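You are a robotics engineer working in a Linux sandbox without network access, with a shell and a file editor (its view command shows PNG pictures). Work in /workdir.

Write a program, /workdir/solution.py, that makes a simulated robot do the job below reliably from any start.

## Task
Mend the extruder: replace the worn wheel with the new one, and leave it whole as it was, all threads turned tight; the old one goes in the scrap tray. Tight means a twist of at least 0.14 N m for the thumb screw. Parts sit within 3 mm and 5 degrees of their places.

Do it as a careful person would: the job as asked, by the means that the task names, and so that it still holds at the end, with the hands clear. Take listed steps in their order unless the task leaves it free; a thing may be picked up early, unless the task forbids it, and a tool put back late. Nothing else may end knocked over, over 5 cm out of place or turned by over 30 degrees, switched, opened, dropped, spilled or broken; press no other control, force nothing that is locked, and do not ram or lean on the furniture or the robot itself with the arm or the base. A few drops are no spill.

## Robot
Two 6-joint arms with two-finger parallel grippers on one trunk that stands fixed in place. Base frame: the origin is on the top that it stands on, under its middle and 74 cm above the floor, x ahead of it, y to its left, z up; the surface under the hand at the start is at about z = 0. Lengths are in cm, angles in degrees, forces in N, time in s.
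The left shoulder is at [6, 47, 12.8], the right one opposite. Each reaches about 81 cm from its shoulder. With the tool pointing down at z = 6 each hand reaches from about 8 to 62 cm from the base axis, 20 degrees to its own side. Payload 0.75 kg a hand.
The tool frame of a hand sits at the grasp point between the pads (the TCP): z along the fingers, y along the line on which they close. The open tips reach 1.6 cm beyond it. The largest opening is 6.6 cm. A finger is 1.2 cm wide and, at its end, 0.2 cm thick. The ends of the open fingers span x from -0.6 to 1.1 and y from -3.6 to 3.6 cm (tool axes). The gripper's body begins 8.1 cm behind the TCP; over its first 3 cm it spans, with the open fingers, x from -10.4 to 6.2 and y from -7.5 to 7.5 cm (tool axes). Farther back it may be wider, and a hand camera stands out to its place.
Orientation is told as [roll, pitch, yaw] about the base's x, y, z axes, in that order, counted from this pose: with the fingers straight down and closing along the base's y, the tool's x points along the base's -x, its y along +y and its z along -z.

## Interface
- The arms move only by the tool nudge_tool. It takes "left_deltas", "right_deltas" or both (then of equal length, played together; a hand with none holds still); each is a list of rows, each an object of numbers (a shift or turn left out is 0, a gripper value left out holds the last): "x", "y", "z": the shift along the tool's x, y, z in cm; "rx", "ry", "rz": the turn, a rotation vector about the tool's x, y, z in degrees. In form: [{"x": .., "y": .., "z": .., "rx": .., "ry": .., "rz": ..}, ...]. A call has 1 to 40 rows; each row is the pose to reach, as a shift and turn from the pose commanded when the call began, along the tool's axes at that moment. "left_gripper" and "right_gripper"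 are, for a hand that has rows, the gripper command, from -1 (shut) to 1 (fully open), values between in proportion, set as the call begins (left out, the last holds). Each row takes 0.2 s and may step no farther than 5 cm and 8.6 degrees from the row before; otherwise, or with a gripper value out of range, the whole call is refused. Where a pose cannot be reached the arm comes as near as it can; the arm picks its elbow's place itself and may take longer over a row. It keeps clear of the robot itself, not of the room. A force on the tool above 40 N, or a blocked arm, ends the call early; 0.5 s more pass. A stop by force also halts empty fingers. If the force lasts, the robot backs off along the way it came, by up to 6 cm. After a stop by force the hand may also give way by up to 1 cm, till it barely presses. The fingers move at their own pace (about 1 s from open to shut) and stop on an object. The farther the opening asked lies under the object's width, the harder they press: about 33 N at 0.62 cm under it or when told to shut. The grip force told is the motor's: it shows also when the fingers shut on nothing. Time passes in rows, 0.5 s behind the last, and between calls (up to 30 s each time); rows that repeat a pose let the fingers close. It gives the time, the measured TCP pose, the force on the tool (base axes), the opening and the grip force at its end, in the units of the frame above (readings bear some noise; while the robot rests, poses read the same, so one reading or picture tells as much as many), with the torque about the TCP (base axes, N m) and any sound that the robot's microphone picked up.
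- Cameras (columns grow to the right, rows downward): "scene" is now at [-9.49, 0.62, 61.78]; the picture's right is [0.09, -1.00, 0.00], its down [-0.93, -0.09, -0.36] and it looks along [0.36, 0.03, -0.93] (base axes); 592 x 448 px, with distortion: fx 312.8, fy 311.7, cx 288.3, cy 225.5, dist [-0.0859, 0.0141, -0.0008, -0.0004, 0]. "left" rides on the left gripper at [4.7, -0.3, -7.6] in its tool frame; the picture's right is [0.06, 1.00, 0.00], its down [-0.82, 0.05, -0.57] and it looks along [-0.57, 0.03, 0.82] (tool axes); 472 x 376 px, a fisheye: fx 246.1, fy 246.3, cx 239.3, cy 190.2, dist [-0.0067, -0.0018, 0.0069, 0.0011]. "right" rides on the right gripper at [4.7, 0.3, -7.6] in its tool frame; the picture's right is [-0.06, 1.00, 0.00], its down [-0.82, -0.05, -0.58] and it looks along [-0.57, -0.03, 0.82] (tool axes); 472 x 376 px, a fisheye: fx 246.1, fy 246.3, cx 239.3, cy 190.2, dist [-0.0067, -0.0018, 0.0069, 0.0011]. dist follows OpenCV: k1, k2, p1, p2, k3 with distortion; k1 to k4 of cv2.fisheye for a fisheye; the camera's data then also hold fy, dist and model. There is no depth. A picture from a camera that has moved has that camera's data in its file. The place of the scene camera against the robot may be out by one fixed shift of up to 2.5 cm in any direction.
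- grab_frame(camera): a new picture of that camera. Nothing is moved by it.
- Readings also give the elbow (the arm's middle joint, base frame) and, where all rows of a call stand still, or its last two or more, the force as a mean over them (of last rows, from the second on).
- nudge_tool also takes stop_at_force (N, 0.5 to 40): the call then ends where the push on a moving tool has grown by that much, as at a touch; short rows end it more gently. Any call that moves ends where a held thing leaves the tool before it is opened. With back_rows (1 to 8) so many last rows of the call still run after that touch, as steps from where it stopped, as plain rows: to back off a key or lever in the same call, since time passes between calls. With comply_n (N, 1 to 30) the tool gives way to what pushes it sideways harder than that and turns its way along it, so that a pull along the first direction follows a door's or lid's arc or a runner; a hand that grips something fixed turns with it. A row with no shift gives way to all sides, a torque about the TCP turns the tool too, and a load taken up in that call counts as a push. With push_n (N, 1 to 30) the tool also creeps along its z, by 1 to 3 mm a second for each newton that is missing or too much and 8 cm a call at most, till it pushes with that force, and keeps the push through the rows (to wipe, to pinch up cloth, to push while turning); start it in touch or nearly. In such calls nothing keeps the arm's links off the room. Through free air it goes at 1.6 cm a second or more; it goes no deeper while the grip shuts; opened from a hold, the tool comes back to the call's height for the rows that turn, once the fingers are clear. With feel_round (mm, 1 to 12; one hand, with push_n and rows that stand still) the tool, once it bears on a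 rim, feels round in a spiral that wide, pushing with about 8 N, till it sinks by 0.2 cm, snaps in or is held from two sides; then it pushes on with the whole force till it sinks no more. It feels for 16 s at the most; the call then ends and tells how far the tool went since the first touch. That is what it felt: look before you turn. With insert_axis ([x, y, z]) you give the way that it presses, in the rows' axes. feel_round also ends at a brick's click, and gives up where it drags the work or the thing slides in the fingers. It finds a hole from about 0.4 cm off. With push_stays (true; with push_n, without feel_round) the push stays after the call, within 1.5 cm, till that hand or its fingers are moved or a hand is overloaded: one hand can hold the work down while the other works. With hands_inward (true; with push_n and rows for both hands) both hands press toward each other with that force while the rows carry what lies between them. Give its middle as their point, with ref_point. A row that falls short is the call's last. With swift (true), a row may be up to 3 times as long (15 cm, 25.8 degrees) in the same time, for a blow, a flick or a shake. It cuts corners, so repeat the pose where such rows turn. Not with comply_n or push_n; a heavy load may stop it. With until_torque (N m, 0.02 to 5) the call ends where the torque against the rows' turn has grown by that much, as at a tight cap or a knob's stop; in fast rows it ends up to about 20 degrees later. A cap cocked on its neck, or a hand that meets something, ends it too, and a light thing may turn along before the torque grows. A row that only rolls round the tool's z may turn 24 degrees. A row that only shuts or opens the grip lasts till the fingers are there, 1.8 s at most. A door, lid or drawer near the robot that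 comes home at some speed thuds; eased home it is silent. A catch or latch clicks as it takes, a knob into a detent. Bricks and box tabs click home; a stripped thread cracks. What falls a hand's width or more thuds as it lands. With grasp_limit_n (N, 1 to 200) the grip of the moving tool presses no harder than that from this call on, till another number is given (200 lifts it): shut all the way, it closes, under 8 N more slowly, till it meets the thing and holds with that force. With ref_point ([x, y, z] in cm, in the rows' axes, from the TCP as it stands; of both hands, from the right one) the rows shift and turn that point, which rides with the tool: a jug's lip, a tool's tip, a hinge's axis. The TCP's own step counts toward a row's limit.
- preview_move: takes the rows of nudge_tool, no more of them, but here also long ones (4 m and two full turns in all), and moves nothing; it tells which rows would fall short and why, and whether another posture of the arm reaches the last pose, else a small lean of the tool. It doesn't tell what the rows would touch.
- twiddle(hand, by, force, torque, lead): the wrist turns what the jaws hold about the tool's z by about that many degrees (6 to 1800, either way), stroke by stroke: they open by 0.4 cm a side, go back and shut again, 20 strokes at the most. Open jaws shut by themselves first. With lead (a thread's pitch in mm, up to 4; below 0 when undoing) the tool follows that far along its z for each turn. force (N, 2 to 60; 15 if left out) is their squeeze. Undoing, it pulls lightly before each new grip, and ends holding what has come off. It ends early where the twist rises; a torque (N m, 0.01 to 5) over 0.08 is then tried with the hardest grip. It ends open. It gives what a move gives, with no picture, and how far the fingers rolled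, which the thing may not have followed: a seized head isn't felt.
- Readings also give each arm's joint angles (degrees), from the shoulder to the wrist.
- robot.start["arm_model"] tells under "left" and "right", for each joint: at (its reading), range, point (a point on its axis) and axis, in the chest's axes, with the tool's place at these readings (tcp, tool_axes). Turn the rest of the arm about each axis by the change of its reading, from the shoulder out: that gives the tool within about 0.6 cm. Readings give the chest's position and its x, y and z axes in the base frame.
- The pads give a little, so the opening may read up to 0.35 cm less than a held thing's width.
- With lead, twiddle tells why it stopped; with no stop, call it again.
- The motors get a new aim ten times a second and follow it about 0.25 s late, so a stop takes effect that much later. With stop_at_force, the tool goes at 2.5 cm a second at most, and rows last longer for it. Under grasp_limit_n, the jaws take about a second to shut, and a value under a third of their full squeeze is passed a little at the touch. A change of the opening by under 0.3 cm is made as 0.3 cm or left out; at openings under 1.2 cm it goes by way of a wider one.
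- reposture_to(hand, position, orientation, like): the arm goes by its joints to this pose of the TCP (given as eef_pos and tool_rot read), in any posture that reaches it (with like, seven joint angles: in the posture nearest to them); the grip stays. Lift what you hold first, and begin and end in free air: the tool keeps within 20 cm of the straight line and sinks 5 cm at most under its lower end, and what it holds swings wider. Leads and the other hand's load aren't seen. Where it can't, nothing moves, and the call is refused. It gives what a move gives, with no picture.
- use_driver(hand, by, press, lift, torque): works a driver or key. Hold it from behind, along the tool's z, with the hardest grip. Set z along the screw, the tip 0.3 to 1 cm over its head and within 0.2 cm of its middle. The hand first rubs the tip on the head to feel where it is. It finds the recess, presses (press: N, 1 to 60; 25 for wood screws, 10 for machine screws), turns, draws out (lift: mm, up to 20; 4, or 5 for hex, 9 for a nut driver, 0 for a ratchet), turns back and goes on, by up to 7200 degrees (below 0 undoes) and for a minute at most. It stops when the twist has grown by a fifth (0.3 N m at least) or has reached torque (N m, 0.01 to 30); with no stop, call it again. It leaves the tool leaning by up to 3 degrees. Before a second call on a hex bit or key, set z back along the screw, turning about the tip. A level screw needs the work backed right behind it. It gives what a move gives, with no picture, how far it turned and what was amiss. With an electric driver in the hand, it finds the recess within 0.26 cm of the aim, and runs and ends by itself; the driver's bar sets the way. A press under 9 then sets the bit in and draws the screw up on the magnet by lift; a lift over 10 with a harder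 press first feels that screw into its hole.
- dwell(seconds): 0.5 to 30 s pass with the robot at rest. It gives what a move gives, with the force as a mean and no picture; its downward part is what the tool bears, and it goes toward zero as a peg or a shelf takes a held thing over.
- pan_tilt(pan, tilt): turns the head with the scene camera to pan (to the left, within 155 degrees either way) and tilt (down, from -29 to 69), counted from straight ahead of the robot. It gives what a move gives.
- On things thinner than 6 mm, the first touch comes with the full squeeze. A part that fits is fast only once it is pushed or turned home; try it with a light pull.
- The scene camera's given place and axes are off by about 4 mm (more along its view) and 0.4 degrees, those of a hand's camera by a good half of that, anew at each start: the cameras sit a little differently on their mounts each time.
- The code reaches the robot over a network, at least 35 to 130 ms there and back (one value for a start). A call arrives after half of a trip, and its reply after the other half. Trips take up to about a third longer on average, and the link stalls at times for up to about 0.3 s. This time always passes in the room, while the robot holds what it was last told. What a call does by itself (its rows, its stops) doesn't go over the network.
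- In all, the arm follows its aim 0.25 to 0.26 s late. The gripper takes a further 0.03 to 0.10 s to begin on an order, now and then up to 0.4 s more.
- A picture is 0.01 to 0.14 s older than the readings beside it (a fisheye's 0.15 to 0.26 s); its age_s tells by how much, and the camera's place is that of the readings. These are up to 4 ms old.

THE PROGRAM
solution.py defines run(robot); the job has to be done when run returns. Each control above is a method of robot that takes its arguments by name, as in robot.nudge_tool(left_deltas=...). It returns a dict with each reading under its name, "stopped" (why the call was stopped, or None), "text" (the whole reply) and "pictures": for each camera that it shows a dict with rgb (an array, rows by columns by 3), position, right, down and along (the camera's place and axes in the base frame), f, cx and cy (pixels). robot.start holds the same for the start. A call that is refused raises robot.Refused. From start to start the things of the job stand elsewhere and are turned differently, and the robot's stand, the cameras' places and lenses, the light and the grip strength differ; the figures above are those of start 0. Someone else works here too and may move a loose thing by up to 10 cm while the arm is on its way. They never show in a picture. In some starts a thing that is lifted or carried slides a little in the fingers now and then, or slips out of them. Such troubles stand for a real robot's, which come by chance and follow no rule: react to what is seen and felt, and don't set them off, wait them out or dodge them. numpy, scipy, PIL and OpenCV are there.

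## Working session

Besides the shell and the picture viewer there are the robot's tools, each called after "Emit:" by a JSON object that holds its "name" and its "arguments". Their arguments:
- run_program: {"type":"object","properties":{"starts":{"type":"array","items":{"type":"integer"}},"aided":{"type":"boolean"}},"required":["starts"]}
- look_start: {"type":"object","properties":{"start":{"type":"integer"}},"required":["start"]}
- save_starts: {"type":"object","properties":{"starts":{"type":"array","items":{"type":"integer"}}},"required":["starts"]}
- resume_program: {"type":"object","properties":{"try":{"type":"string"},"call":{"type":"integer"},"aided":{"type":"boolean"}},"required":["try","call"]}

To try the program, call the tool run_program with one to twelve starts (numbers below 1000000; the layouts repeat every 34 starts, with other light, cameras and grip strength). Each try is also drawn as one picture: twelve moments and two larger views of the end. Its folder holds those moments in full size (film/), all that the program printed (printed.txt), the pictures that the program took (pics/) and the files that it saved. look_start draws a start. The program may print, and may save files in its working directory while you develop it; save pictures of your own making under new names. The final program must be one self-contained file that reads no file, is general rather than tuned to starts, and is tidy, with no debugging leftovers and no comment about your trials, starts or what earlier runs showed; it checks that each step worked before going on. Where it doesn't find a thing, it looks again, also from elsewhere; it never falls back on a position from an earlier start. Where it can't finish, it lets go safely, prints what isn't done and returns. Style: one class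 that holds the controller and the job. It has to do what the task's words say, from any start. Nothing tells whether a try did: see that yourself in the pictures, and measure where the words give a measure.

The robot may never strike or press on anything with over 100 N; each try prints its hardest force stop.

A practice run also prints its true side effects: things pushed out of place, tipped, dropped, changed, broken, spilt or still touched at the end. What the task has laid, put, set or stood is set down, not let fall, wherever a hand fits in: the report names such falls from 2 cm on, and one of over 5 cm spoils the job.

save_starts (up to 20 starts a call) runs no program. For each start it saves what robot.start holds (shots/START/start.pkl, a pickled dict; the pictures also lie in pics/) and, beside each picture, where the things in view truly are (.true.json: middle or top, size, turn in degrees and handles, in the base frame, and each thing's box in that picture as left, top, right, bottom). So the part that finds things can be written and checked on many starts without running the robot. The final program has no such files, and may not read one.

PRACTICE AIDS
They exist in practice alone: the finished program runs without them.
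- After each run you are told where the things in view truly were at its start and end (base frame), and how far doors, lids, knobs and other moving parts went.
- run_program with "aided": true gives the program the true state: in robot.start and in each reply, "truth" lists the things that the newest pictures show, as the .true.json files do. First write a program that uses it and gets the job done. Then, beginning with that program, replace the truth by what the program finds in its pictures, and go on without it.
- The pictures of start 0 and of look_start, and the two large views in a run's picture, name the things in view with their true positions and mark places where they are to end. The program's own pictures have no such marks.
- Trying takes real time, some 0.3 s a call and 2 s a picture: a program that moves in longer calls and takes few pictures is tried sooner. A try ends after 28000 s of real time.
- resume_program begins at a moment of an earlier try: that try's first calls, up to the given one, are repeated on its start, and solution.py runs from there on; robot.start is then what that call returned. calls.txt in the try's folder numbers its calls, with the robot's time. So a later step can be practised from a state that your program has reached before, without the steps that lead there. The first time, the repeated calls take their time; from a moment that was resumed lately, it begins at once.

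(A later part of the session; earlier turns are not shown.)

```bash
            return np.linalg.solve(self.jacobian(), gap(upright(x) @ inv(seen) @ self.read(), self.read()))

        slopes = np.stack([errors(e) - errors(np.zeros(2)) for e in np.eye(2)], 1)
        best = np.linalg.lstsq(slopes, -errors(np.zeros(2)), rcond=None)[0]
        self.extruder.frame, self.error = upright(best), errors(best)
        self.head_shift = self.extruder.frame[:3, 3] - rough.frame[:3, 3]
        for part in (self.bridge, self.gear, self.worn, *self.screws):
            part.socket, part.frame = part.home, place_in(part.home)

    def survey(self):
        """Maps the loose things and all else that stands on the top."""
        self.park()
        view = self.look_from_head()
        self.room = np.ones(GRID.shape[:2])
        for item in (self.tray, self.block, self.wheel):
            self.sight(view, item)
        strange = (from_above(view, view.maps["green"], 0) < 0.3) & (self.in_sight(view, 1.5) > 0.5)
        strange = cv2.morphologyEx(np.uint8(strange), cv2.MORPH_OPEN, np.ones((13, 13)))
        self.room = cv2.distanceTransform(1 - strange, cv2.DIST_L2, 5) * CELL
        self.over(self.extruder.frame @ hold(self.bridge))
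        for item in (self.tray, self.block, self.wheel):
            if item.frame is None:
                self.seek(item)

    def take_out(self, screw):
        if screw.socket is screw.home:
            if screw.turned:
                self.undo(screw)
            self.put(screw, screw.stand)

    def set_aside(self, part):
        if part.socket or self.held is part:
            self.fetch(part)
            self.set_down(self.free_place(part))

    def scrap(self):
        self.fetch(self.worn, 181)
        self.rise()
        for _ in range(4):
            known, options = self.tray.frame, []
            for x, y in np.mgrid[-1:2, -1:2].reshape(2, -1).T * (1.2, 2.2):
                for yaw, lean in np.mgrid[-45:46:45, 0:46:15].reshape(2, -1).T:
                    turned = level(carry(known, (x, y, 0)), yaw) @ hold(self.worn, -lean) @ self.in_hand
                    place = raised(turned, 0.4 - lowest(self.worn, turned))
                    options.append((np.hypot(x, y) / 2 + abs(yaw) / 20 + lean / 4, [place @ inv(self.in_hand)], place))
            place = self.choose(options, self.worn.opening, self.tray, self.worn)
            self.over(place @ inv(self.in_hand))
            found = self.refine(self.look(), self.tray, (1, 1, 0, 0, 0, 4), 24)
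            if found.share > 0.4 and found.count > 40:
                self.tray.frame = found.frame
                self.set_down(found.frame @ inv(known) @ place)
                return
            self.seek(self.tray)
        raise RuntimeError("the tray does not stay in place")

    def tighten(self, screw):
        if screw.socket is not screw.home:
            self.put(screw, screw.home)
        centre = self.reach_screw(screw)
        while screw.turned < 2600:
            height = max(0.15 - screw.turned / 6000, 0)
            if not self.turn_in(screw, centre + height * UP) and self.nip(screw, centre) > 0.22:
                break
        if not 900 < screw.turned < 2600:
            self.undo(screw)
            self.take_off(screw)
            raise RuntimeError(f"the {screw.name} does not take its thread")
        self.rise()

    def recover(self):
        """Gets the hand up again and finds what has been lost."""
        part = self.held
        if part and not self.holds(part):
            part.lost, self.held = True, None
        elif part and part.socket:
            self.draw_off()
        self.rise()
        for item in self.things:
            if item.lost:
                self.locate(item)

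    def withdraw(self):
        """Sets down what the hand still holds and takes it away."""
        if self.held:
            self.set_down(self.free_place(self.held))
        self.park()

    def attempt(self, name, action, *arguments):
        for tries in range(4):
            try:
                if tries:
                    self.recover()
                action(*arguments)
                return True
            except (RuntimeError, self.robot.Refused) as trouble:
                print(f"{name}: {trouble}")
        return False

    def mend(self):
        steps = [("find the extruder", self.find_extruder), ("look over the top", self.survey),
                 *((f"take out the {screw.name}", self.take_out, screw) for screw in self.screws),
                 *((f"take off the {part.name}", self.set_aside, part) for part in (self.bridge, self.gear)),
                 ("put the worn wheel in the tray", self.scrap),
                 *((f"fit the {part.name}", self.put, part, part.home)
                   for part in (self.wheel, self.gear, self.bridge, *self.screws)),
                 *((f"tighten the {screw.name}", self.tighten, screw) for screw in self.screws)]
        while steps and self.attempt(*steps[0]):
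            steps.pop(0)
        self.attempt("take the hand away", self.withdraw)
        print("Not done: " + ", ".join(step[0] for step in steps) if steps else "The extruder is mended.")


def run(robot):
    Mender(robot).mend()
E
python3 - <<'E'
s=open('/workdir/dev/part_job.py').read()
old=s[s.index("            shift = place_in(part.socket, self.load()"):s.index("            if self.force()[2] < -16:")]
s=s.replace(old,"            axis = place_in(part.socket, self.load()[2, 3] + 0.8)\n            self.step(level(axis[:3, 3], yaw_of(self.load())) @ inv(self.in_hand))\n")
s=s.replace('''        if screw.socket is screw.home:
            if screw.turned:
                self.undo(screw)
            self.put(screw, screw.stand)
''','''        if screw.turned:
            self.undo(screw)
        if screw.socket or self.held is screw:
            self.put(screw, screw.stand)
''')
open('/workdir/dev/part_job.py','w').write(s)
E
cat > dev/wrap.py <<'E'
"""dev wrapper: logs everything"""
import sys,time,pickle,functools,traceback,warnings,json
import numpy as np
np.set_printoptions(precision=2,suppress=True,linewidth=200)
def instrument(M):
    class Dev(M.Mender):
        def call(s,name,**k):
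            o=super().call(name,**k)
            s.log.append(dict(name=name,args=k,cmd=s.aim.copy(),error=s.error.copy(),mount=s.mount,extruder=s.extruder.frame,in_hand=s.in_hand,held=s.held and s.held.name,out={a:b for a,b in o.items() if a!='pictures'}))
            if name=='grab_frame':
                s.log[-1].update(pic=dict(o['pictures'][k['camera']]),tool=s.tool(),room=s.room if k['camera']=='scene' else None,head_shift=s.head_shift,frames={t.name:(t.frame,t.tilt) for t in s.things})
            if 'truth' in o and name=='grab_frame': s.tr=o['truth']
            ex=[t for t in o['text'].split('\n') if t and not t.startswith(('left_','left joints','chest','head','right_','t:','right joints','taken'))]
            if ex and name!='grab_frame': s.p('TEXT',ex)
            return o
        def p(s,*a):
            with open('detail.txt','a') as f: print('%4d %5.0f'%(len(s.log),s.now['t']),*a,file=f)
        def local(s,T): return np.r_[(M.inv(s.extruder.frame)@T)[:3,3]] if s.extruder.frame is not None else T[:3,3]
        def truth(s,item):
            name={'gear':'reduction gear','bridge':'extruder bridge','tray':'scrap tray','left screw':'thumb screw','right screw':'thumb screw'}.get(item.name,item.name)
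            c=[t for t in getattr(s,'tr',[]) if t['name']==name and 'centre' in t]
            if not c: return ()
            if len(c)>1 and item.frame is None: return ('TRUE',*[(np.array(t['centre'])-(12,-6,0),t['yaw'],t['tilt']) for t in c])
            t=min(c,key=lambda t:np.linalg.norm(np.array(t['centre'])-(12,-6,0)-s.local(item.frame))) if len(c)>1 else c[0]
            return 'TRUE',np.array(t['centre'])-(12,-6,t['size'][2]/2*(t['tilt']<10)),t['yaw'],t['tilt']
        def step(s,goal):
            super().step(goal)
            if s.verbose: s.p('  step',s.local(s.load() if s.held else s.tool()),'miss',M.gap(goal,s.tool())[:3],'F',s.force())
        def press(s,*a,**k):
            s.verbose=True
            try: r=super().press(*a,**k); s.p('press -> %.2f'%r,'floor %.2f'%a[1]); return r
            finally: s.verbose=False
        def draw_off(s):
            s.verbose=True
            try: return super().draw_off()
            finally: s.verbose=False
        def orient(s,host):
            s.quiet=True
            try: v=super().orient(host)
            except RuntimeError: s.p('orient failed %.2f %d'%(M.last.share,M.last.count)); raise
            finally: s.quiet=False
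            loc=lambda T:(M.inv(host.frame)@T)[:3,3]
            s.p('orient',host.name,loc(s.tool()),'err',s.error,'fit %.2f %d'%(M.last.share,M.last.count),*( ('load',loc(s.load()))+s.truth(s.held) if s.held else ()),*(('bridge',)+s.truth(s.bridge) if s.held in s.screws and host is s.extruder else ())); return v
        def refine(s,view,part,*a):
            r=super().refine(view,part,*a); h=M.inv(s.tool())@r.frame
            if not s.quiet: s.p('refine',part.name,s.local(r.frame),'%.1f'%M.yaw_of(M.inv(s.extruder.frame)@r.frame@M.inv(M.resting(part,part.tilt))),'%.2f %d'%(r.share,r.count),'in hand',h[:3,3],'was',(M.inv(s.tool())@part.frame)[:3,3],*s.truth(part))
            return r
        def sight(s,view,item):
            r=super().sight(view,item); s.p('sight',item.name,'%.2f'%M.lastspot.score,s.local(M.lastspot.frame) if M.lastspot.frame is not None else None,*s.truth(item)); return r
        def choose(s,options,opening,*w):
            t=time.process_time(); r=super().choose(options,opening,*w); o=[o for o in options if o[2] is r][0]; g=o[1][0]
            s.p('choose',g[:3,3],'yaw %.0f'%M.yaw_of(g),'axis',g[:3,2],'cost %.1f'%o[0],'crowd %.1f'%s.crowding(g,M.hand_points(opening),*w),'strain %.1f'%s.strain(g),'%d options %.1f s'%(len(options),time.process_time()-t)); return r
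        def in_reach(s,g):
            r=super().in_reach(g); s.log.append(dict(name='preview',out={})); return r
        def turn_in(s,*a,**k):
            n=len(s.log); r=super().turn_in(*a,**k); L=[l['out'] for l in s.log[n:] if l['out']['right_grasp_force']>5]
            s.p('stroke',r,a[0].turned,s.local(s.tool()),'T',[o['right_torque'][2] for o in L],'F',[int(np.hypot(*o['right_contact_force'][:2])) for o in L],'w',L[-1]['right_gripper_width']); return r
        def nip(s,*a):
            n=len(s.log); r=super().nip(*a); L=[l['out'] for l in s.log[n:] if l['out']['right_grasp_force']>5]
            s.p('nip %.2f'%r,[o['right_torque'][2] for o in L],'F',[int(np.hypot(*o['right_contact_force'][:2])) for o in L],s.local(s.tool())); return r
        def close_on(s,part):
            a=s.tool()[:3,3]
            try: super().close_on(part)
            finally: s.p('close',part.name,s.width(),s.now['right_grasp_force'],'moved',s.tool()[:3,3]-a,'F',s.force())
        def let_go(s):
            n=s.held; super().let_go(); s.p('let go',n.name,s.local(n.frame))
        def find_extruder(s):
            super().find_extruder(); s.p('extruder',s.extruder.frame[:3,3],M.yaw_of(s.extruder.frame),'err',s.error,'shift',s.head_shift,'spot %.2f fit %.2f %d'%(M.lastspot.score,M.last.share,M.last.count),'left',s.now['left_eef_pos'])
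        def attempt(s,name,action,*a):
            s.p('=====',name); s.stage=name
            pickle.dump({k:v for k,v in s.__dict__.items() if k not in('robot','log','attempt')}|{'now':{k:v for k,v in s.now.items() if k!='pictures'}},open('state_%s.pkl'%name.replace(' ','_'),'wb'))
            def guarded(*a):
                try: action(*a)
                except (RuntimeError,s.robot.Refused) as e: s.p('TROUBLE',e); raise
            return super().attempt(name,guarded,*a)
    fit,spot=M.fit,M.spot
    def f(*a,**k): M.last=fit(*a,**k); return M.last
    def g(*a,**k): M.lastspot=spot(*a,**k); return M.lastspot
    M.fit,M.spot=f,g
    Dev.verbose=False; Dev.quiet=False
    return Dev
def play(M,robot,state=None,extra=None):
    Dev=instrument(M)
    if extra: Dev=extra(M,Dev)
    if state:
        d=Dev.__new__(Dev); d.__dict__.update(pickle.load(open(state,'rb'))); d.robot=robot
        first=state.split('state_')[-1][:-4].replace('_',' '); old=d.attempt; go=[False]
        def attempt(name,*a):
            go[0]|=name==first
            return old(name,*a) if go[0] else True
        d.attempt=attempt
    else: d=Dev(robot)
    d.log=[]
    try: d.mend()
    finally: pickle.dump(d.log,open('log.pkl','wb'))
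E
pip list 2>/dev/null | grep -i -E "flake|lint" ; dev/usewrap.sh; cd dev && python3 -c "
from part_job import *
p=Thing('s',SCREW,height=2.0); np.set_printoptions(precision=2,suppress=True)
for t in (90,180):
    p.tilt=t; r=resting(p,t); g=r@hold_on_top(p,40); print(r,g,carry(g,hand_points(3.8))[:,2].min(),tilt_of(DOWN@inv(hold_on_top(p,40))))
print(yaw_of(level(0,30)@DOWN))
"
```

```text
import sys; sys.path.insert(0,'/workdir/dev/snap/144402')
import job, wrap
def run(robot): wrap.play(job,robot)
[[ 1.    0.    0.    0.  ]
 [ 0.    0.    1.   -1.9 ]
 [ 0.   -1.    0.    0.99]
 [ 0.    0.    0.    1.  ]] [[-0.   -1.    0.   -0.  ]
 [-0.77  0.   -0.64  1.04]
 [ 0.64 -0.   -0.77  1.64]
 [ 0.    0.    0.    1.  ]] 0.43017938877103545 49.999999999999986
[[ 1.   0.   0.   0. ]
 [ 0.  -1.   0.  -0. ]
 [ 0.  -0.  -1.   2.6]
 [ 0.   0.   0.   1. ]] [[ 0.   -1.    0.   -0.  ]
 [-0.77 -0.   -0.64  0.94]
 [ 0.64 -0.   -0.77  1.47]
 [ 0.    0.    0.    1.  ]] 0.2600509871151937 140.0
29.999999999999996
```

Emit:
{"name": "run_program", "arguments": {"starts": [24,22,1,33], "aided": true}}

```text
start 24: the program ran to its end; ended at 810 s after 659 calls; force stops 0; side effects: none; picture: runs/032_start24/film.png
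truly, at the start (base frame, cm): new wheel middle [22.8, -16.3, 0.8], turned -14.0 degrees; reduction gear middle [12.0, -6.0, 7.8], turned -90.0 degrees; extruder bridge middle [12.0, -6.0, 9.1], turned -90.0 degrees; thumb screw middle [12.0, -1.4, 9.6], turned -90.0 degrees; thumb screw middle [12.0, -10.6, 9.6], turned -90.0 degrees; scrap top [12.0, 14.0, 0.4], turned -90.0 degrees; leaflet middle [42.1, -32.0, 13.3], turned 90.0 degrees; leaflet middle [41.6, 15.7, 13.3], turned -89.0 degrees; screw block middle [18.0, -24.0, 0.9], turned -90.0 degrees; scrap tray middle [12.0, 14.0, 1.3], turned -90.0 degrees; thick ball bearing middle [66.5, -18.5, 0.4], turned 90.0 degrees
truly, at the end (base frame, cm): new wheel middle [12.0, -6.0, 6.2], turned -15.0 degrees; reduction gear middle [12.0, -6.0, 7.8], turned -91.0 degrees; extruder bridge middle [12.0, -6.0, 9.1], turned -89.0 degrees; thumb screw middle [12.0, -1.4, 9.6], turned -25.0 degrees; thumb screw middle [12.0, -10.6, 9.6], turned 29.0 degrees; worn wheel middle [11.7, 12.8, 1.2], turned -89.0 degrees; scrap top [12.0, 14.1, 0.4], turned -90.0 degrees; leaflet middle [42.1, -32.0, 13.3], turned 90.0 degrees; screw block middle [17.6, -23.6, 0.9], turned -88.0 degrees; leaflet middle [41.6, 15.7, 13.3], turned -89.0 degrees
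The extruder is mended.

start 22: the program ran to its end; ended at 766 s after 642 calls; force stops 0; side effects: none; picture: runs/032_start22/film.png
truly, at the start (base frame, cm): new wheel middle [23.9, -2.3, 0.8], turned -124.0 degrees; reduction gear middle [12.0, -6.0, 7.8], turned -90.0 degrees; extruder bridge middle [12.0, -6.0, 9.1], turned -90.0 degrees; thumb screw middle [12.0, -1.4, 9.6], turned -90.0 degrees; thumb screw middle [12.0, -10.6, 9.6], turned -90.0 degrees; scrap top [12.0, 14.0, 0.4], turned -90.0 degrees; leaflet middle [42.1, -32.0, 13.3], turned 90.0 degrees; leaflet middle [40.6, 19.2, 13.3], turned -82.0 degrees; screw block middle [18.0, -24.0, 0.9], turned -90.0 degrees; scrap tray middle [12.0, 14.0, 1.3], turned -90.0 degrees; thumb nut middle [64.0, -24.5, 0.7], turned 90.0 degrees; thumb nut middle [64.0, -29.5, 0.7], turned 90.0 degrees; thumb nut middle [64.0, -34.5, 0.7], turned 90.0 degrees; thick ball bearing middle [66.5, -18.5, 0.4], turned 90.0 degrees; ring roller middle [69.5, -25.0, 0.7], turned 90.0 degrees; thin ball bearing middle [72.5, -18.5, 0.5], turned 90.0 degrees
truly, at the end (base frame, cm): new wheel middle [12.0, -6.0, 6.2], turned -125.0 degrees; reduction gear middle [12.0, -6.0, 7.8], turned -89.0 degrees; extruder bridge middle [12.0, -6.0, 9.1], turned -91.0 degrees; thumb screw middle [12.0, -1.4, 9.6], turned -13.0 degrees; thumb screw middle [12.0, -10.6, 9.6], turned -13.0 degrees; worn wheel middle [12.0, 15.0, 1.2], turned -89.0 degrees; scrap top [12.0, 14.0, 0.4], turned -90.0 degrees; leaflet middle [42.1, -32.0, 13.3], turned 90.0 degrees; screw block middle [18.3, -23.6, 0.9], turned -89.0 degrees; leaflet middle [40.6, 19.2, 13.3], turned -82.0 degrees
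fit the gear: the gear is not where it was
The extruder is mended.

start 1: the program ran to its end; ended at 742 s after 622 calls; force stops 0; side effects: none; picture: runs/032_start1/film.png
truly, at the start (base frame, cm): new wheel middle [5.5, -21.0, 0.8], turned 63.0 degrees; reduction gear middle [12.0, -6.0, 7.8], turned -90.0 degrees; extruder bridge middle [12.0, -6.0, 9.1], turned -90.0 degrees; thumb screw middle [12.0, -1.4, 9.6], turned -90.0 degrees; thumb screw middle [12.0, -10.6, 9.6], turned -90.0 degrees; scrap top [16.5, 5.8, 0.4], turned 177.0 degrees; leaflet middle [42.1, -32.0, 13.3], turned 90.0 degrees; screw block middle [18.0, -24.0, 0.9], turned -90.0 degrees; leaflet middle [41.5, 16.1, 13.3], turned -84.0 degrees
truly, at the end (base frame, cm): reduction gear middle [12.0, -6.0, 7.8], turned -91.0 degrees; extruder bridge middle [12.0, -6.0, 9.1], turned -90.0 degrees; thumb screw middle [12.0, -1.4, 9.6], turned -69.0 degrees; thumb screw middle [12.0, -10.6, 9.6], turned -13.0 degrees; worn wheel middle [16.6, 6.2, 1.2], turned -87.0 degrees; scrap top [16.5, 5.9, 0.4], turned 177.0 degrees; screw block middle [18.5, -23.9, 0.9], turned -89.0 degrees; leaflet middle [42.1, -32.0, 13.3], turned 90.0 degrees; leaflet middle [41.5, 16.1, 13.3], turned -84.0 degrees
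The extruder is mended.

start 33: the program ran to its end; ended at 360 s after 270 calls; force stops 0; side effects: none; picture: runs/032_start33/film.png
truly, at the start (base frame, cm): new wheel middle [2.6, -13.5, 0.8], turned -96.0 degrees; reduction gear middle [12.0, -6.0, 7.8], turned -90.0 degrees; extruder bridge middle [12.0, -6.0, 9.1], turned -90.0 degrees; thumb screw middle [12.0, -1.4, 9.6], turned -90.0 degrees; thumb screw middle [12.0, -10.6, 9.6], turned -90.0 degrees; scrap top [12.0, 14.0, 0.4], turned -90.0 degrees; leaflet middle [42.1, -32.0, 13.3], turned 90.0 degrees; screw block middle [18.0, -24.0, 0.9], turned -90.0 degrees; leaflet middle [28.6, 11.7, 13.3], turned -91.0 degrees; thumb nut middle [64.0, -34.5, 0.7], turned 90.0 degrees; thumb nut middle [64.0, -29.5, 0.7], turned 90.0 degrees
truly, at the end (base frame, cm): new wheel middle [2.6, -13.5, 0.8], turned -96.0 degrees; reduction gear middle [20.4, -34.7, 0.8], turned -90.0 degrees; extruder bridge middle [5.2, -22.3, 0.4], turned -90.0 degrees; thumb screw middle [18.0, -26.5, 1.9], turned 27.0 degrees; thumb screw middle [18.0, -21.8, 1.9], turned 26.0 degrees; worn wheel middle [12.2, 12.1, 1.2], turned -134.0 degrees; scrap top [11.9, 13.6, 0.4], turned -90.0 degrees; leaflet middle [42.1, -32.0, 13.3], turned 90.0 degrees; screw block middle [18.0, -24.2, 0.9], turned -90.0 degrees; leaflet middle [28.6, 11.7, 13.3], turned -91.0 degrees
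put the worn wheel in the tray: the arm fell short
put the worn wheel in the tray: the hand has no way there
put the worn wheel in the tray: the hand has no way there
put the worn wheel in the tray: the hand has no way there
Not done: put the worn wheel in the tray, fit the new wheel, fit the gear, fit the bridge, fit the right screw, fit the left screw, tighten the right screw, tighten the left screw
```

```bash
cd /workdir; grep -A60 "put the worn" runs/032_start33/detail.txt | cut -c1-230; echo; awk '/take out the right/,/take off the bridge/' runs/032_start24/detail.txt | cut -c1-210
```

```text
 231   315 ===== put the worn wheel in the tray
 233   317 orient extruder [-0.46 -1.02 16.17] err [ 0.43 -0.65 -0.23  4.05  1.65 -0.32] fit 0.97 229
 235   319 orient extruder [-0.17  0.57 13.24] err [ 0.46 -0.48 -0.52  3.99  1.76 -0.45] fit 0.98 241
 244   328 close worn wheel 1.34 32.8 moved [0.08 0.04 0.1 ] F [ 0.65  0.06 -1.05]
 245   329   step [ 0.   -0.    6.08] miss [-0.   -0.01  0.12] F [ 0.4 -3.9 -3.9]
 246   330   step [-0.01  0.    7.22] miss [ 0.02  0.01 -0.33] F [ 0.9 -1.5 -3.9]
 247   331   step [-0.01 -0.01  7.95] miss [ 0.   -0.    0.07] F [ 1.2 -2.5 -5.1]
 248   332   step [-0.09  0.03  9.12] miss [ 0.09 -0.02 -0.37] F [ 0.2  0.5 -3.5]
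 249   333   step [-0.11  0.02  9.85] miss [ 0.1  -0.01  0.07] F [ 0.2 -0.7 -2.7]
 250   334   step [-0.08  0.06 10.65] miss [ 0.07 -0.07 -0.  ] F [ 0.3  0.3 -3.4]
 252   335 choose [10.19 12.39  2.78] yaw 45 axis [ 0.35  0.35 -0.87] cost 10.8 crowd 0.0 strain 1.4 108 options 0.0 s
 256   340 refine tray [-0.59 19.97 -0.  ] -0.3 0.86 130 in hand [ 5.86  2.85 13.78] was [ 5.24  2.53 14.13] TRUE [ 0.   20.    0.05] -90.0 0
 260   345   step [-0.19 18.09  1.62] miss [-0.12  0.03  0.02] F [-1.1 -1.6  1.3]
 261   346   step [-0.09 18.09  1.2 ] miss [-0.21  0.03  0.12] F [-0.5  1.3  1.4]
 262   347   step [-0.26 18.07  0.89] miss [-0.04  0.05  0.02] F [0.  2.2 2.5]
 263   348   step [-0.3  18.12  0.71] miss [-0.   -0.   -0.12] F [ 0.  -1.3  5.2]
 264   349   step [-0.36 18.23  0.72] miss [ 0.04 -0.1  -0.31] F [-0.2 -2.7  5.5]
 265   350   step [-0.35 18.27  0.73] miss [ 0.03 -0.12 -0.3 ] F [0.3 1.  7.4]
 265   350 press -> 0.03 floor -1.20
 266   351 let go worn wheel [-0.35 18.27  0.73]
 267   352 TROUBLE the arm fell short
 268   354 TROUBLE the hand has no way there
 268   354 TROUBLE the hand has no way there
 268   354 TROUBLE the hand has no way there
 268   354 ===== take the hand away

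  21    37 ===== take out the right screw
  23    38 orient extruder [-0.18 -4.3  15.51] err [ 0.77  0.16 -0.49 -1.27 -0.33 -1.01] fit 0.99 245
  27    41 orient extruder [-0.04 -4.57 11.97] err [ 0.95  0.28 -0.64 -1.42 -0.17 -0.81] fit 0.99 209
  65   118 orient extruder [ 0.16 -4.73 15.8 ] err [ 0.79  0.19 -0.52 -1.28 -0.25 -0.93] fit 0.98 240
  67   120 orient extruder [ 0.2  -4.39 14.83] err [ 0.82  0.2  -0.56 -1.26 -0.21 -0.98] fit 0.99 240
  71   124 close right screw 1.82 32.7 moved [ 0.01 -0.02 -0.1 ] F [-0.63  1.18  6.26]
  72   126   step [ 0.04 -4.56  9.44] miss [-0.03 -0.05 -0.04] F [ 0.  -0.9 -4. ]
  73   127   step [ 0.07 -4.47 10.48] miss [-0.05 -0.12 -0.24] F [ 0.2  0.5 -3.2]
  74   127 choose [ 17.6  -21.09   4.73] yaw 90 axis [-0. -0. -1.] cost 0.0 crowd 0.0 strain 0.0 2 options 0.0 s
  77   130 orient screw block [ 0.38  2.96 15.73] err [ 0.75  0.14  0.   -1.03 -0.58 -0.17] fit 1.00 164 load [ 0.36  2.6  12.81] TRUE [  6.3 -15.4  12.9] 27.0 1
  81   134 orient screw block [-0.2   2.75  5.62] err [ 1.44  0.13 -0.01 -1.52 -0.63  0.38] fit 1.00 78 load [-0.18  2.43  2.69] TRUE [  5.8 -15.6   2.8] 28.0 0
  87   140   step [  6.   -15.61   2.38] miss [-0.15 -0.14 -0.06] F [0.6 1.  0.5]
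  88   141   step [  5.88 -15.58   2.14] miss [-0.03 -0.16 -0.06] F [-0.2 -0.4  0.5]
  89   142   step [  5.83 -15.7    1.87] miss [ 0.02 -0.07 -0.03] F [0.4 0.8 1.8]
  90   143   step [  5.8  -15.73   1.44] miss [ 0.04 -0.04  0.13] F [0.  0.8 0.7]
  90   143 press -> 1.44 floor 1.45
  91   144   step [  5.9  -15.64   1.  ] miss [-0.1  -0.07  0.14] F [-0.2  0.6  1. ]
  92   145   step [  5.92 -15.6    0.73] miss [-0.11 -0.11 -0.03] F [0.7 0.2 2.6]
  93   146   step [  5.93 -15.51   0.5 ] miss [-0.13 -0.19 -0.07] F [-0.3 -1.2  5.5]
  94   147   step [  6.02 -15.46   0.45] miss [-0.18 -0.24 -0.26] F [ 2.8 -3.2 21.1]
  94   147 press -> 0.45 floor 0.30
  95   148 let go right screw [  5.83 -15.77   0.6 ]
  96   150 ===== take out the left screw
  98   152 orient extruder [ 0.29  4.36 16.33] err [ 0.91  0.27 -0.77 -1.32 -0.09 -0.77] fit 0.97 140
 102   156 orient extruder [-0.11  4.49 11.78] err [ 0.98  0.28 -0.75 -1.32 -0.2  -0.74] fit 0.97 114
 147   243 orient extruder [ 0.07  4.74 15.39] err [ 0.82 -0.22 -0.03 -1.22 -0.77 -0.77] fit 0.98 141
 149   244 orient extruder [ 0.09  5.01 14.4 ] err [ 0.89  0.06 -0.48 -1.23 -0.44 -0.88] fit 0.98 127
 154   250 close left screw 1.85 33.1 moved [0.01 0.02 0.01] F [-0.4  -3.91 -0.35]
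 155   251   step [0.   4.63 9.61] miss [-0.   -0.03 -0.21] F [ 0.3 -0.3 -3.1]
 156   252   step [-0.02  4.69 10.51] miss [ 0.02 -0.1  -0.1 ] F [ 0.1 -0.8 -2. ]
 157   252 choose [ 17.62 -25.93   5.  ] yaw 90 axis [ 0. -0. -1.] cost 0.0 crowd 0.0 strain 0.0 2 options 0.0 s
 160   256 orient screw block [ 0.77 -1.45 15.99] err [ 1.67  2.44 -1.68 -2.31  0.31  0.56] fit 1.00 107 load [ 0.74 -1.9  12.81] TRUE [  6.3 -20.3  13. ] 24.0 1
 164   260 orient screw block [ 0.22 -2.34  6.24] err [ 0.31  0.61 -0.36 -1.09 -0.86 -1.57] fit 0.99 80 load [ 0.22 -2.48  3.03] TRUE [  5.7 -20.7   3.2] 24.0 2
 167   263   step [  5.87 -20.24   2.49] miss [-0.08 -0.31 -0.13] F [-0.1 -0.8  1.5]
 168   264   step [  5.8  -20.57   2.18] miss [-0.02  0.01  0.01] F [0.1 0.6 1.2]
 169   265   step [  5.81 -20.52   1.77] miss [-0.03 -0.06  0.11] F [-0.1 -0.9  1. ]
 170   266   step [  6.01 -20.21   1.55] miss [-0.22 -0.32 -0.08] F [-1.7 -0.6  3.9]
 171   267   step [  5.89 -20.48   1.2 ] miss [-0.11 -0.07  0.05] F [0.1 0.7 1.5]
 171   267 press -> 1.20 floor 1.45
 172   268   step [  5.89 -20.38   0.83] miss [ 0.   -0.09  0.07] F [-0.7  0.7  1.5]
 173   269   step [  5.97 -20.21   0.54] miss [-0.06 -0.25 -0.01] F [ 0.3 -0.5  2.8]
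 174   270   step [  5.99 -20.2    0.41] miss [-0.08 -0.26 -0.17] F [-1.8 -0.8 20. ]
 174   270 press -> 0.41 floor 0.30
 175   272 let go left screw [  5.77 -20.57   0.6 ]
 176   274 ===== take off the bridge
```

```bash
cd /workdir && awk '/fit the gear/,/take the hand/' runs/032_start22/detail.txt | grep -v "  step" | cut -c1-230
```

```text
 288   384 ===== fit the gear
 289   384 choose [ 10.  -19.7   2.4] yaw 90 axis [ 0.  0. -1.] cost 0.0 crowd 0.0 strain 0.0 120 options 0.0 s
 291   386 sight gear 0.97 [ -2.4  -13.95   0.  ] TRUE [ -2.3 -14.    0. ] -90.0 0
 293   388 refine gear [ -4.42 -15.83   0.  ] -0.0 0.18 16 in hand [2.22 1.88 7.52] was [ 0.37 -0.17  7.52] TRUE [ -8.6 -19.8   0. ] -91.0 0
 293   388 TROUBLE the gear is not where it was
 295   390 choose [  9.6 -19.9   2.4] yaw 90 axis [ 0.  0. -1.] cost 0.0 crowd 0.0 strain 0.0 120 options 0.0 s
 297   391 sight gear 0.86 [ -9.2  -20.15   0.  ] TRUE [ -8.8 -20.1   0. ] -91.0 0
 298   391 choose [  2.8 -26.1   2.4] yaw 90 axis [ 0.  0. -1.] cost 0.0 crowd 0.0 strain 0.0 120 options 0.0 s
 300   393 sight gear 0.96 [ -9.   -19.95   0.  ] TRUE [ -8.8 -20.1   0. ] -91.0 0
 302   395 refine gear [ -9.04 -20.04   0.  ] 0.0 0.52 47 in hand [ 0.62 -0.16  7.76] was [ 0.53 -0.2   7.76] TRUE [ -8.8 -20.1   0. ] -91.0 0
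 304   397 refine gear [ -9.05 -20.08   0.  ] 0.0 0.44 37 in hand [ 0.33 -0.1   4.57] was [ 0.29 -0.11  4.57] TRUE [ -8.8 -20.1   0. ] -91.0 0
 309   401 refine gear [ -9.06 -20.12   0.  ] 0.0 0.29 21 in hand [0.33 0.04 2.38] was [0.29 0.03 2.38] TRUE [ -8.8 -20.1   0. ] -91.0 0
 310   403 close gear 1.69 33.6 moved [-0.01  0.04  0.02] F [ 0.99 -2.3  -0.31]
 311   403 refine gear [ -9.04 -20.07   0.  ] 0.0 0.33 21 in hand [0.33 0.   2.4 ] was [0.37 0.03 2.4 ] TRUE [ -8.8 -20.1   0. ] -91.0 0
 312   403 choose [11.99 -5.91 11.6 ] yaw 90 axis [ 0. -0. -1.] cost 0.0 crowd 0.0 strain 0.0 2 options 0.0 s
 315   407 orient extruder [-0.33 -0.03 15.96] err [ 0.26  0.15  0.07 -2.28  1.06  0.37] fit 0.97 194 load [-0.35 -0.4  13.56] TRUE [-0.3 -0.3 13.6] -91.0 1
 318   409 orient extruder [-0.01  0.43 12.47] err [ 0.01  0.25 -0.06 -2.02  1.15 -0.22] fit 1.00 214 load [-0.03  0.09 10.06] TRUE [ 0.   0.1 10. ] -90.0 0
 318   409 refine gear [-0.02  0.08 10.07] 0.5 0.50 32 in hand [ 0.34 -0.01  2.4 ] was [0.33 0.   2.4 ] TRUE [ 0.   0.1 10. ] -90.0 0
 327   419 press -> 8.70 floor 8.85
 332   424 press -> 7.26 floor 7.30
 334   426 press -> 7.01 floor 6.70
 335   427 let go gear [-0.  0.  7.]
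 336   428 ===== fit the bridge
 337   428 choose [  2.   -15.7    1.75] yaw 90 axis [ 0.  0. -1.] cost 0.0 crowd 0.0 strain 0.0 10 options 0.0 s
 339   430 sight bridge 0.99 [-9.99 -9.35  0.  ] TRUE [-9.8 -9.7  0. ] -90.0 0
 341   434 refine bridge [-9.92 -9.58  0.  ] 0.4 1.00 174 in hand [ 0.7  -0.12  6.79] was [ 0.47 -0.05  6.79] TRUE [-9.8 -9.7  0. ] -90.0 0
 344   436 refine bridge [-9.92 -9.59  0.  ] 0.4 0.93 161 in hand [ 0.25 -0.08  3.88] was [ 0.24 -0.08  3.88] TRUE [-9.8 -9.7  0. ] -90.0 0
 346   438 refine bridge [-9.92 -9.59  0.  ] 0.4 0.85 148 in hand [ 0.25 -0.05  1.81] was [ 0.25 -0.06  1.81] TRUE [-9.8 -9.7  0. ] -90.0 0
 347   439 close bridge 2.27 33.1 moved [-0.08 -0.02 -0.1 ] F [-0.71  0.67  3.5 ]
 348   439 refine bridge [-10.05  -9.59   0.  ] -0.0 0.82 122 in hand [ 0.23 -0.01  1.71] was [ 0.24 -0.14  1.71] TRUE [-9.9 -9.7  0. ] -90.0 0
 349   439 choose [11.99 -6.02 10.91] yaw 90 axis [-0.  0. -1.] cost 0.0 crowd 0.0 strain 0.0 2 options 0.0 s
 352   443 orient extruder [-0.33 -0.01 16.01] err [ 0.1   1.03 -0.99 -2.1   2.03  0.03] fit 0.99 121 load [-0.34 -0.27 14.31] TRUE [-0.4 -0.4 14.4] -90.0 1
 355   446 orient extruder [-0.08  0.07 11.85] err [ 0.04  0.19  0.03 -2.06  1.07 -0.17] fit 0.99 163 load [-0.08 -0.13 10.14] TRUE [-0.1 -0.1 10.2] -90.0 1
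 355   446 refine bridge [-0.08 -0.14 10.23] 0.3 0.88 132 in hand [ 0.24 -0.01  1.62] was [ 0.23 -0.01  1.71] TRUE [-0.1 -0.1 10.2] -90.0 1
 364   455 press -> 8.78 floor 8.85
 365   456 press -> 8.76 floor 8.40
 366   457 let go bridge [-0.   0.   8.7]
 367   458 ===== fit the right screw
 369   460 orient screw block [-0.29  2.25 15.87] err [-0.4  -0.73  1.   -1.68  0.68 -0.58] fit 1.00 132
 371   462 orient screw block [-0.03  2.95  6.73] err [-0.17 -0.12  0.37 -1.91  1.17 -0.32] fit 1.00 90
 375   467 close right screw 1.84 33.3 moved [ 0.   -0.03 -0.03] F [0.72 0.31 3.77]
 378   469 choose [ 12.   -10.52  12.65] yaw 90 axis [ 0.    0.01 -1.  ] cost 0.0 crowd 0.0 strain 0.0 2 options 0.0 s
 381   473 orient extruder [ 0.14 -4.21 15.99] err [-0.17  0.06  0.14 -1.88  1.1  -0.25] fit 1.00 210 load [ 0.16 -4.52 12.84] TRUE [ 0.1 -4.3 12.8] 24.0 1 bridge TRUE [0.  0.  8.7] -90.0 0
 384   475 orient extruder [-0.04 -4.12 13.51] err [ 0.01  0.37 -0.36 -2.04  1.57 -0.18] fit 0.99 202 load [-0.03 -4.46 10.36] TRUE [ 0.  -4.4 10.2] 24.0 1 bridge TRUE [0.  0.  8.7] -90.0 0
 389   480 press -> 9.62 floor 9.15
 392   482 orient extruder [ 0.   -4.15 13.72] err [ 0.02  0.32 -0.16 -2.07  1.31 -0.25] fit 0.99 207 load [ 0.   -4.45 10.56] TRUE [ 0.  -4.4 10.5] 23.0 1 bridge TRUE [0.  0.  8.7] -90.0 0
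 399   490 press -> 9.56 floor 9.15
 403   493 orient extruder [ 0.02 -4.5  13.51] err [-0.04  0.41 -0.32 -2.01  1.5  -0.25] fit 1.00 198 load [ 0.01 -4.83 10.36] TRUE [ 0.  -4.7 10.3] 24.0 1 bridge TRUE [0.  0.  8.7] -90.0 0
 409   500 press -> 8.95 floor 9.15
 411   502 press -> 8.71 floor 8.30
 412   502 let go right screw [ 0.  -4.6  8.6]
 413   504 ===== fit the left screw
 415   506 orient screw block [-0.13 -2.56 16.04] err [-1.24 -0.72  0.91 -1.33  0.95 -1.75] fit 0.88 143
 417   508 orient screw block [-0.12 -1.82  7.06] err [-0.77 -0.42  0.69 -1.57  0.98 -1.3 ] fit 0.99 135
 420   511 close left screw 1.84 32.9 moved [-0.02 -0.04 -0.03] F [0.57 1.34 4.85]
 423   513 choose [12.02 -1.33 12.57] yaw 90 axis [ 0.  0. -1.] cost 0.0 crowd 0.0 strain 0.0 2 options 0.0 s
 426   518 orient extruder [ 0.22  5.23 16.19] err [ 0.   -0.51  1.19 -1.87  0.2  -0.26] fit 0.96 137 load [ 0.25  4.93 13.13] TRUE [ 0.2  5.1 13.1] 20.0 1 bridge TRUE [0.  0.  8.7] -90.0 0
 430   521 orient extruder [-0.03  4.91 13.4 ] err [ 0.16  0.26  0.06 -2.05  1.04 -0.14] fit 0.99 133 load [-0.05  4.57 10.34] TRUE [ 0.   4.6 10.3] 21.0 0 bridge TRUE [0.  0.  8.7] -90.0 0
 435   526 press -> 9.06 floor 9.15
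 437   528 press -> 8.63 floor 8.30
 438   530 let go left screw [-0.   4.6  8.6]
 439   531 ===== tighten the right screw
 442   533 orient extruder [-0.22 -4.52 15.52] err [-0.02  0.31 -0.15 -2.06  1.25 -0.29] fit 1.00 249
 446   537 orient extruder [ 0.06 -4.6  11.81] err [-0.04  0.44 -0.32 -2.05  1.46 -0.24] fit 0.99 211
 466   559 stroke True 320 [ 0.03 -4.67 11.43] T [0.03, 0.03, 0.04, 0.0, 0.04, 0.02, 0.01, 0.02, 0.04, 0.02, 0.02] F [2, 7, 6, 7, 6, 5, 2, 2, 0, 1, 0] w 1.84
 481   578 stroke True 640 [ 0.02 -4.57 11.48] T [0.01, 0.0, 0.03, -0.01, 0.02, 0.05, 0.04, 0.03, 0.02, -0.02, 0.05] F [5, 4, 4, 0, 1, 1, 4, 5, 5, 7, 4] w 1.84
 497   597 stroke True 960 [ 0.13 -4.59 11.34] T [-0.03, -0.01, 0.03, -0.01, 0.01, 0.05, 0.04, 0.02, 0.06, 0.05, 0.01] F [3, 1, 2, 2, 2, 1, 2, 3, 2, 4, 0] w 1.84
 514   618 stroke True 1280 [ 0.01 -4.6  11.22] T [0.01, 0.03, 0.06, 0.02, 0.03, 0.02, -0.01, 0.04, 0.02, 0.05, 0.02] F [2, 1, 0, 3, 1, 1, 2, 1, 0, 0, 0] w 1.84
 525   632 stroke False 1472 [-0.16 -4.48 11.25] T [0.02, 0.03, 0.03, 0.02, 0.04, 0.05, 0.23] F [4, 4, 5, 5, 6, 3, 5] w 1.84
 543   649 nip 0.30 [0.04, 0.21, 0.2, 0.27, 0.3, 0.3, 0.28, 0.2, 0.18, 0.15, 0.26, 0.29, 0.34] F [6, 4, 4, 3, 4, 5, 2, 3, 3, 2, 1, 0, 1] [ 0.2  -4.42 11.4 ]
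 544   650 ===== tighten the left screw
 548   654 orient extruder [ 0.02  4.22 15.95] err [ 0.05  0.11  0.15 -2.04  1.08 -0.2 ] fit 0.97 154
 551   657 orient extruder [-0.02  4.69 11.88] err [ 0.08  0.5  -0.37 -2.02  1.48 -0.18] fit 0.99 128
 569   676 stroke True 320 [-0.03  4.66 11.52] T [-0.03, 0.03, 0.02, 0.07, 0.04, 0.0, 0.05, 0.01, 0.06, -0.01, 0.01] F [5, 9, 5, 5, 7, 6, 6, 7, 10, 7, 9] w 1.84
 582   693 stroke True 640 [-0.02  4.51 11.59] T [0.01, 0.05, 0.04, 0.01, 0.03, 0.0, 0.02, 0.02, 0.01, 0.0, 0.05] F [2, 5, 7, 10, 9, 6, 5, 2, 3, 1, 3] w 1.84
 597   712 stroke True 960 [-0.01  4.7  11.28] T [0.04, 0.0, 0.01, -0.01, 0.05, 0.02, 0.0, 0.04, 0.05, 0.04, 0.02] F [6, 6, 5, 5, 5, 11, 3, 3, 2, 2, 6] w 1.84
 611   730 stroke True 1280 [ 0.07  4.58 11.4 ] T [0.01, -0.02, 0.05, 0.03, 0.02, 0.01, 0.04, 0.05, -0.01, 0.0, 0.02] F [7, 7, 8, 8, 7, 5, 5, 4, 4, 4, 5] w 1.84
 620   742 stroke False 1472 [ 0.04  4.6  11.43] T [0.01, 0.04, 0.06, 0.05, -0.01, 0.05, 0.26] F [4, 6, 8, 8, 7, 2, 3] w 1.84
 639   759 nip 0.30 [0.01, 0.2, 0.18, 0.23, 0.27, 0.28, 0.36, 0.27, 0.23, 0.2, 0.21, 0.26, 0.31] F [7, 7, 5, 4, 4, 1, 3, 1, 1, 1, 1, 1, 0] [ 0.02  4.7  11.37]
 640   761 ===== take the hand away
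```

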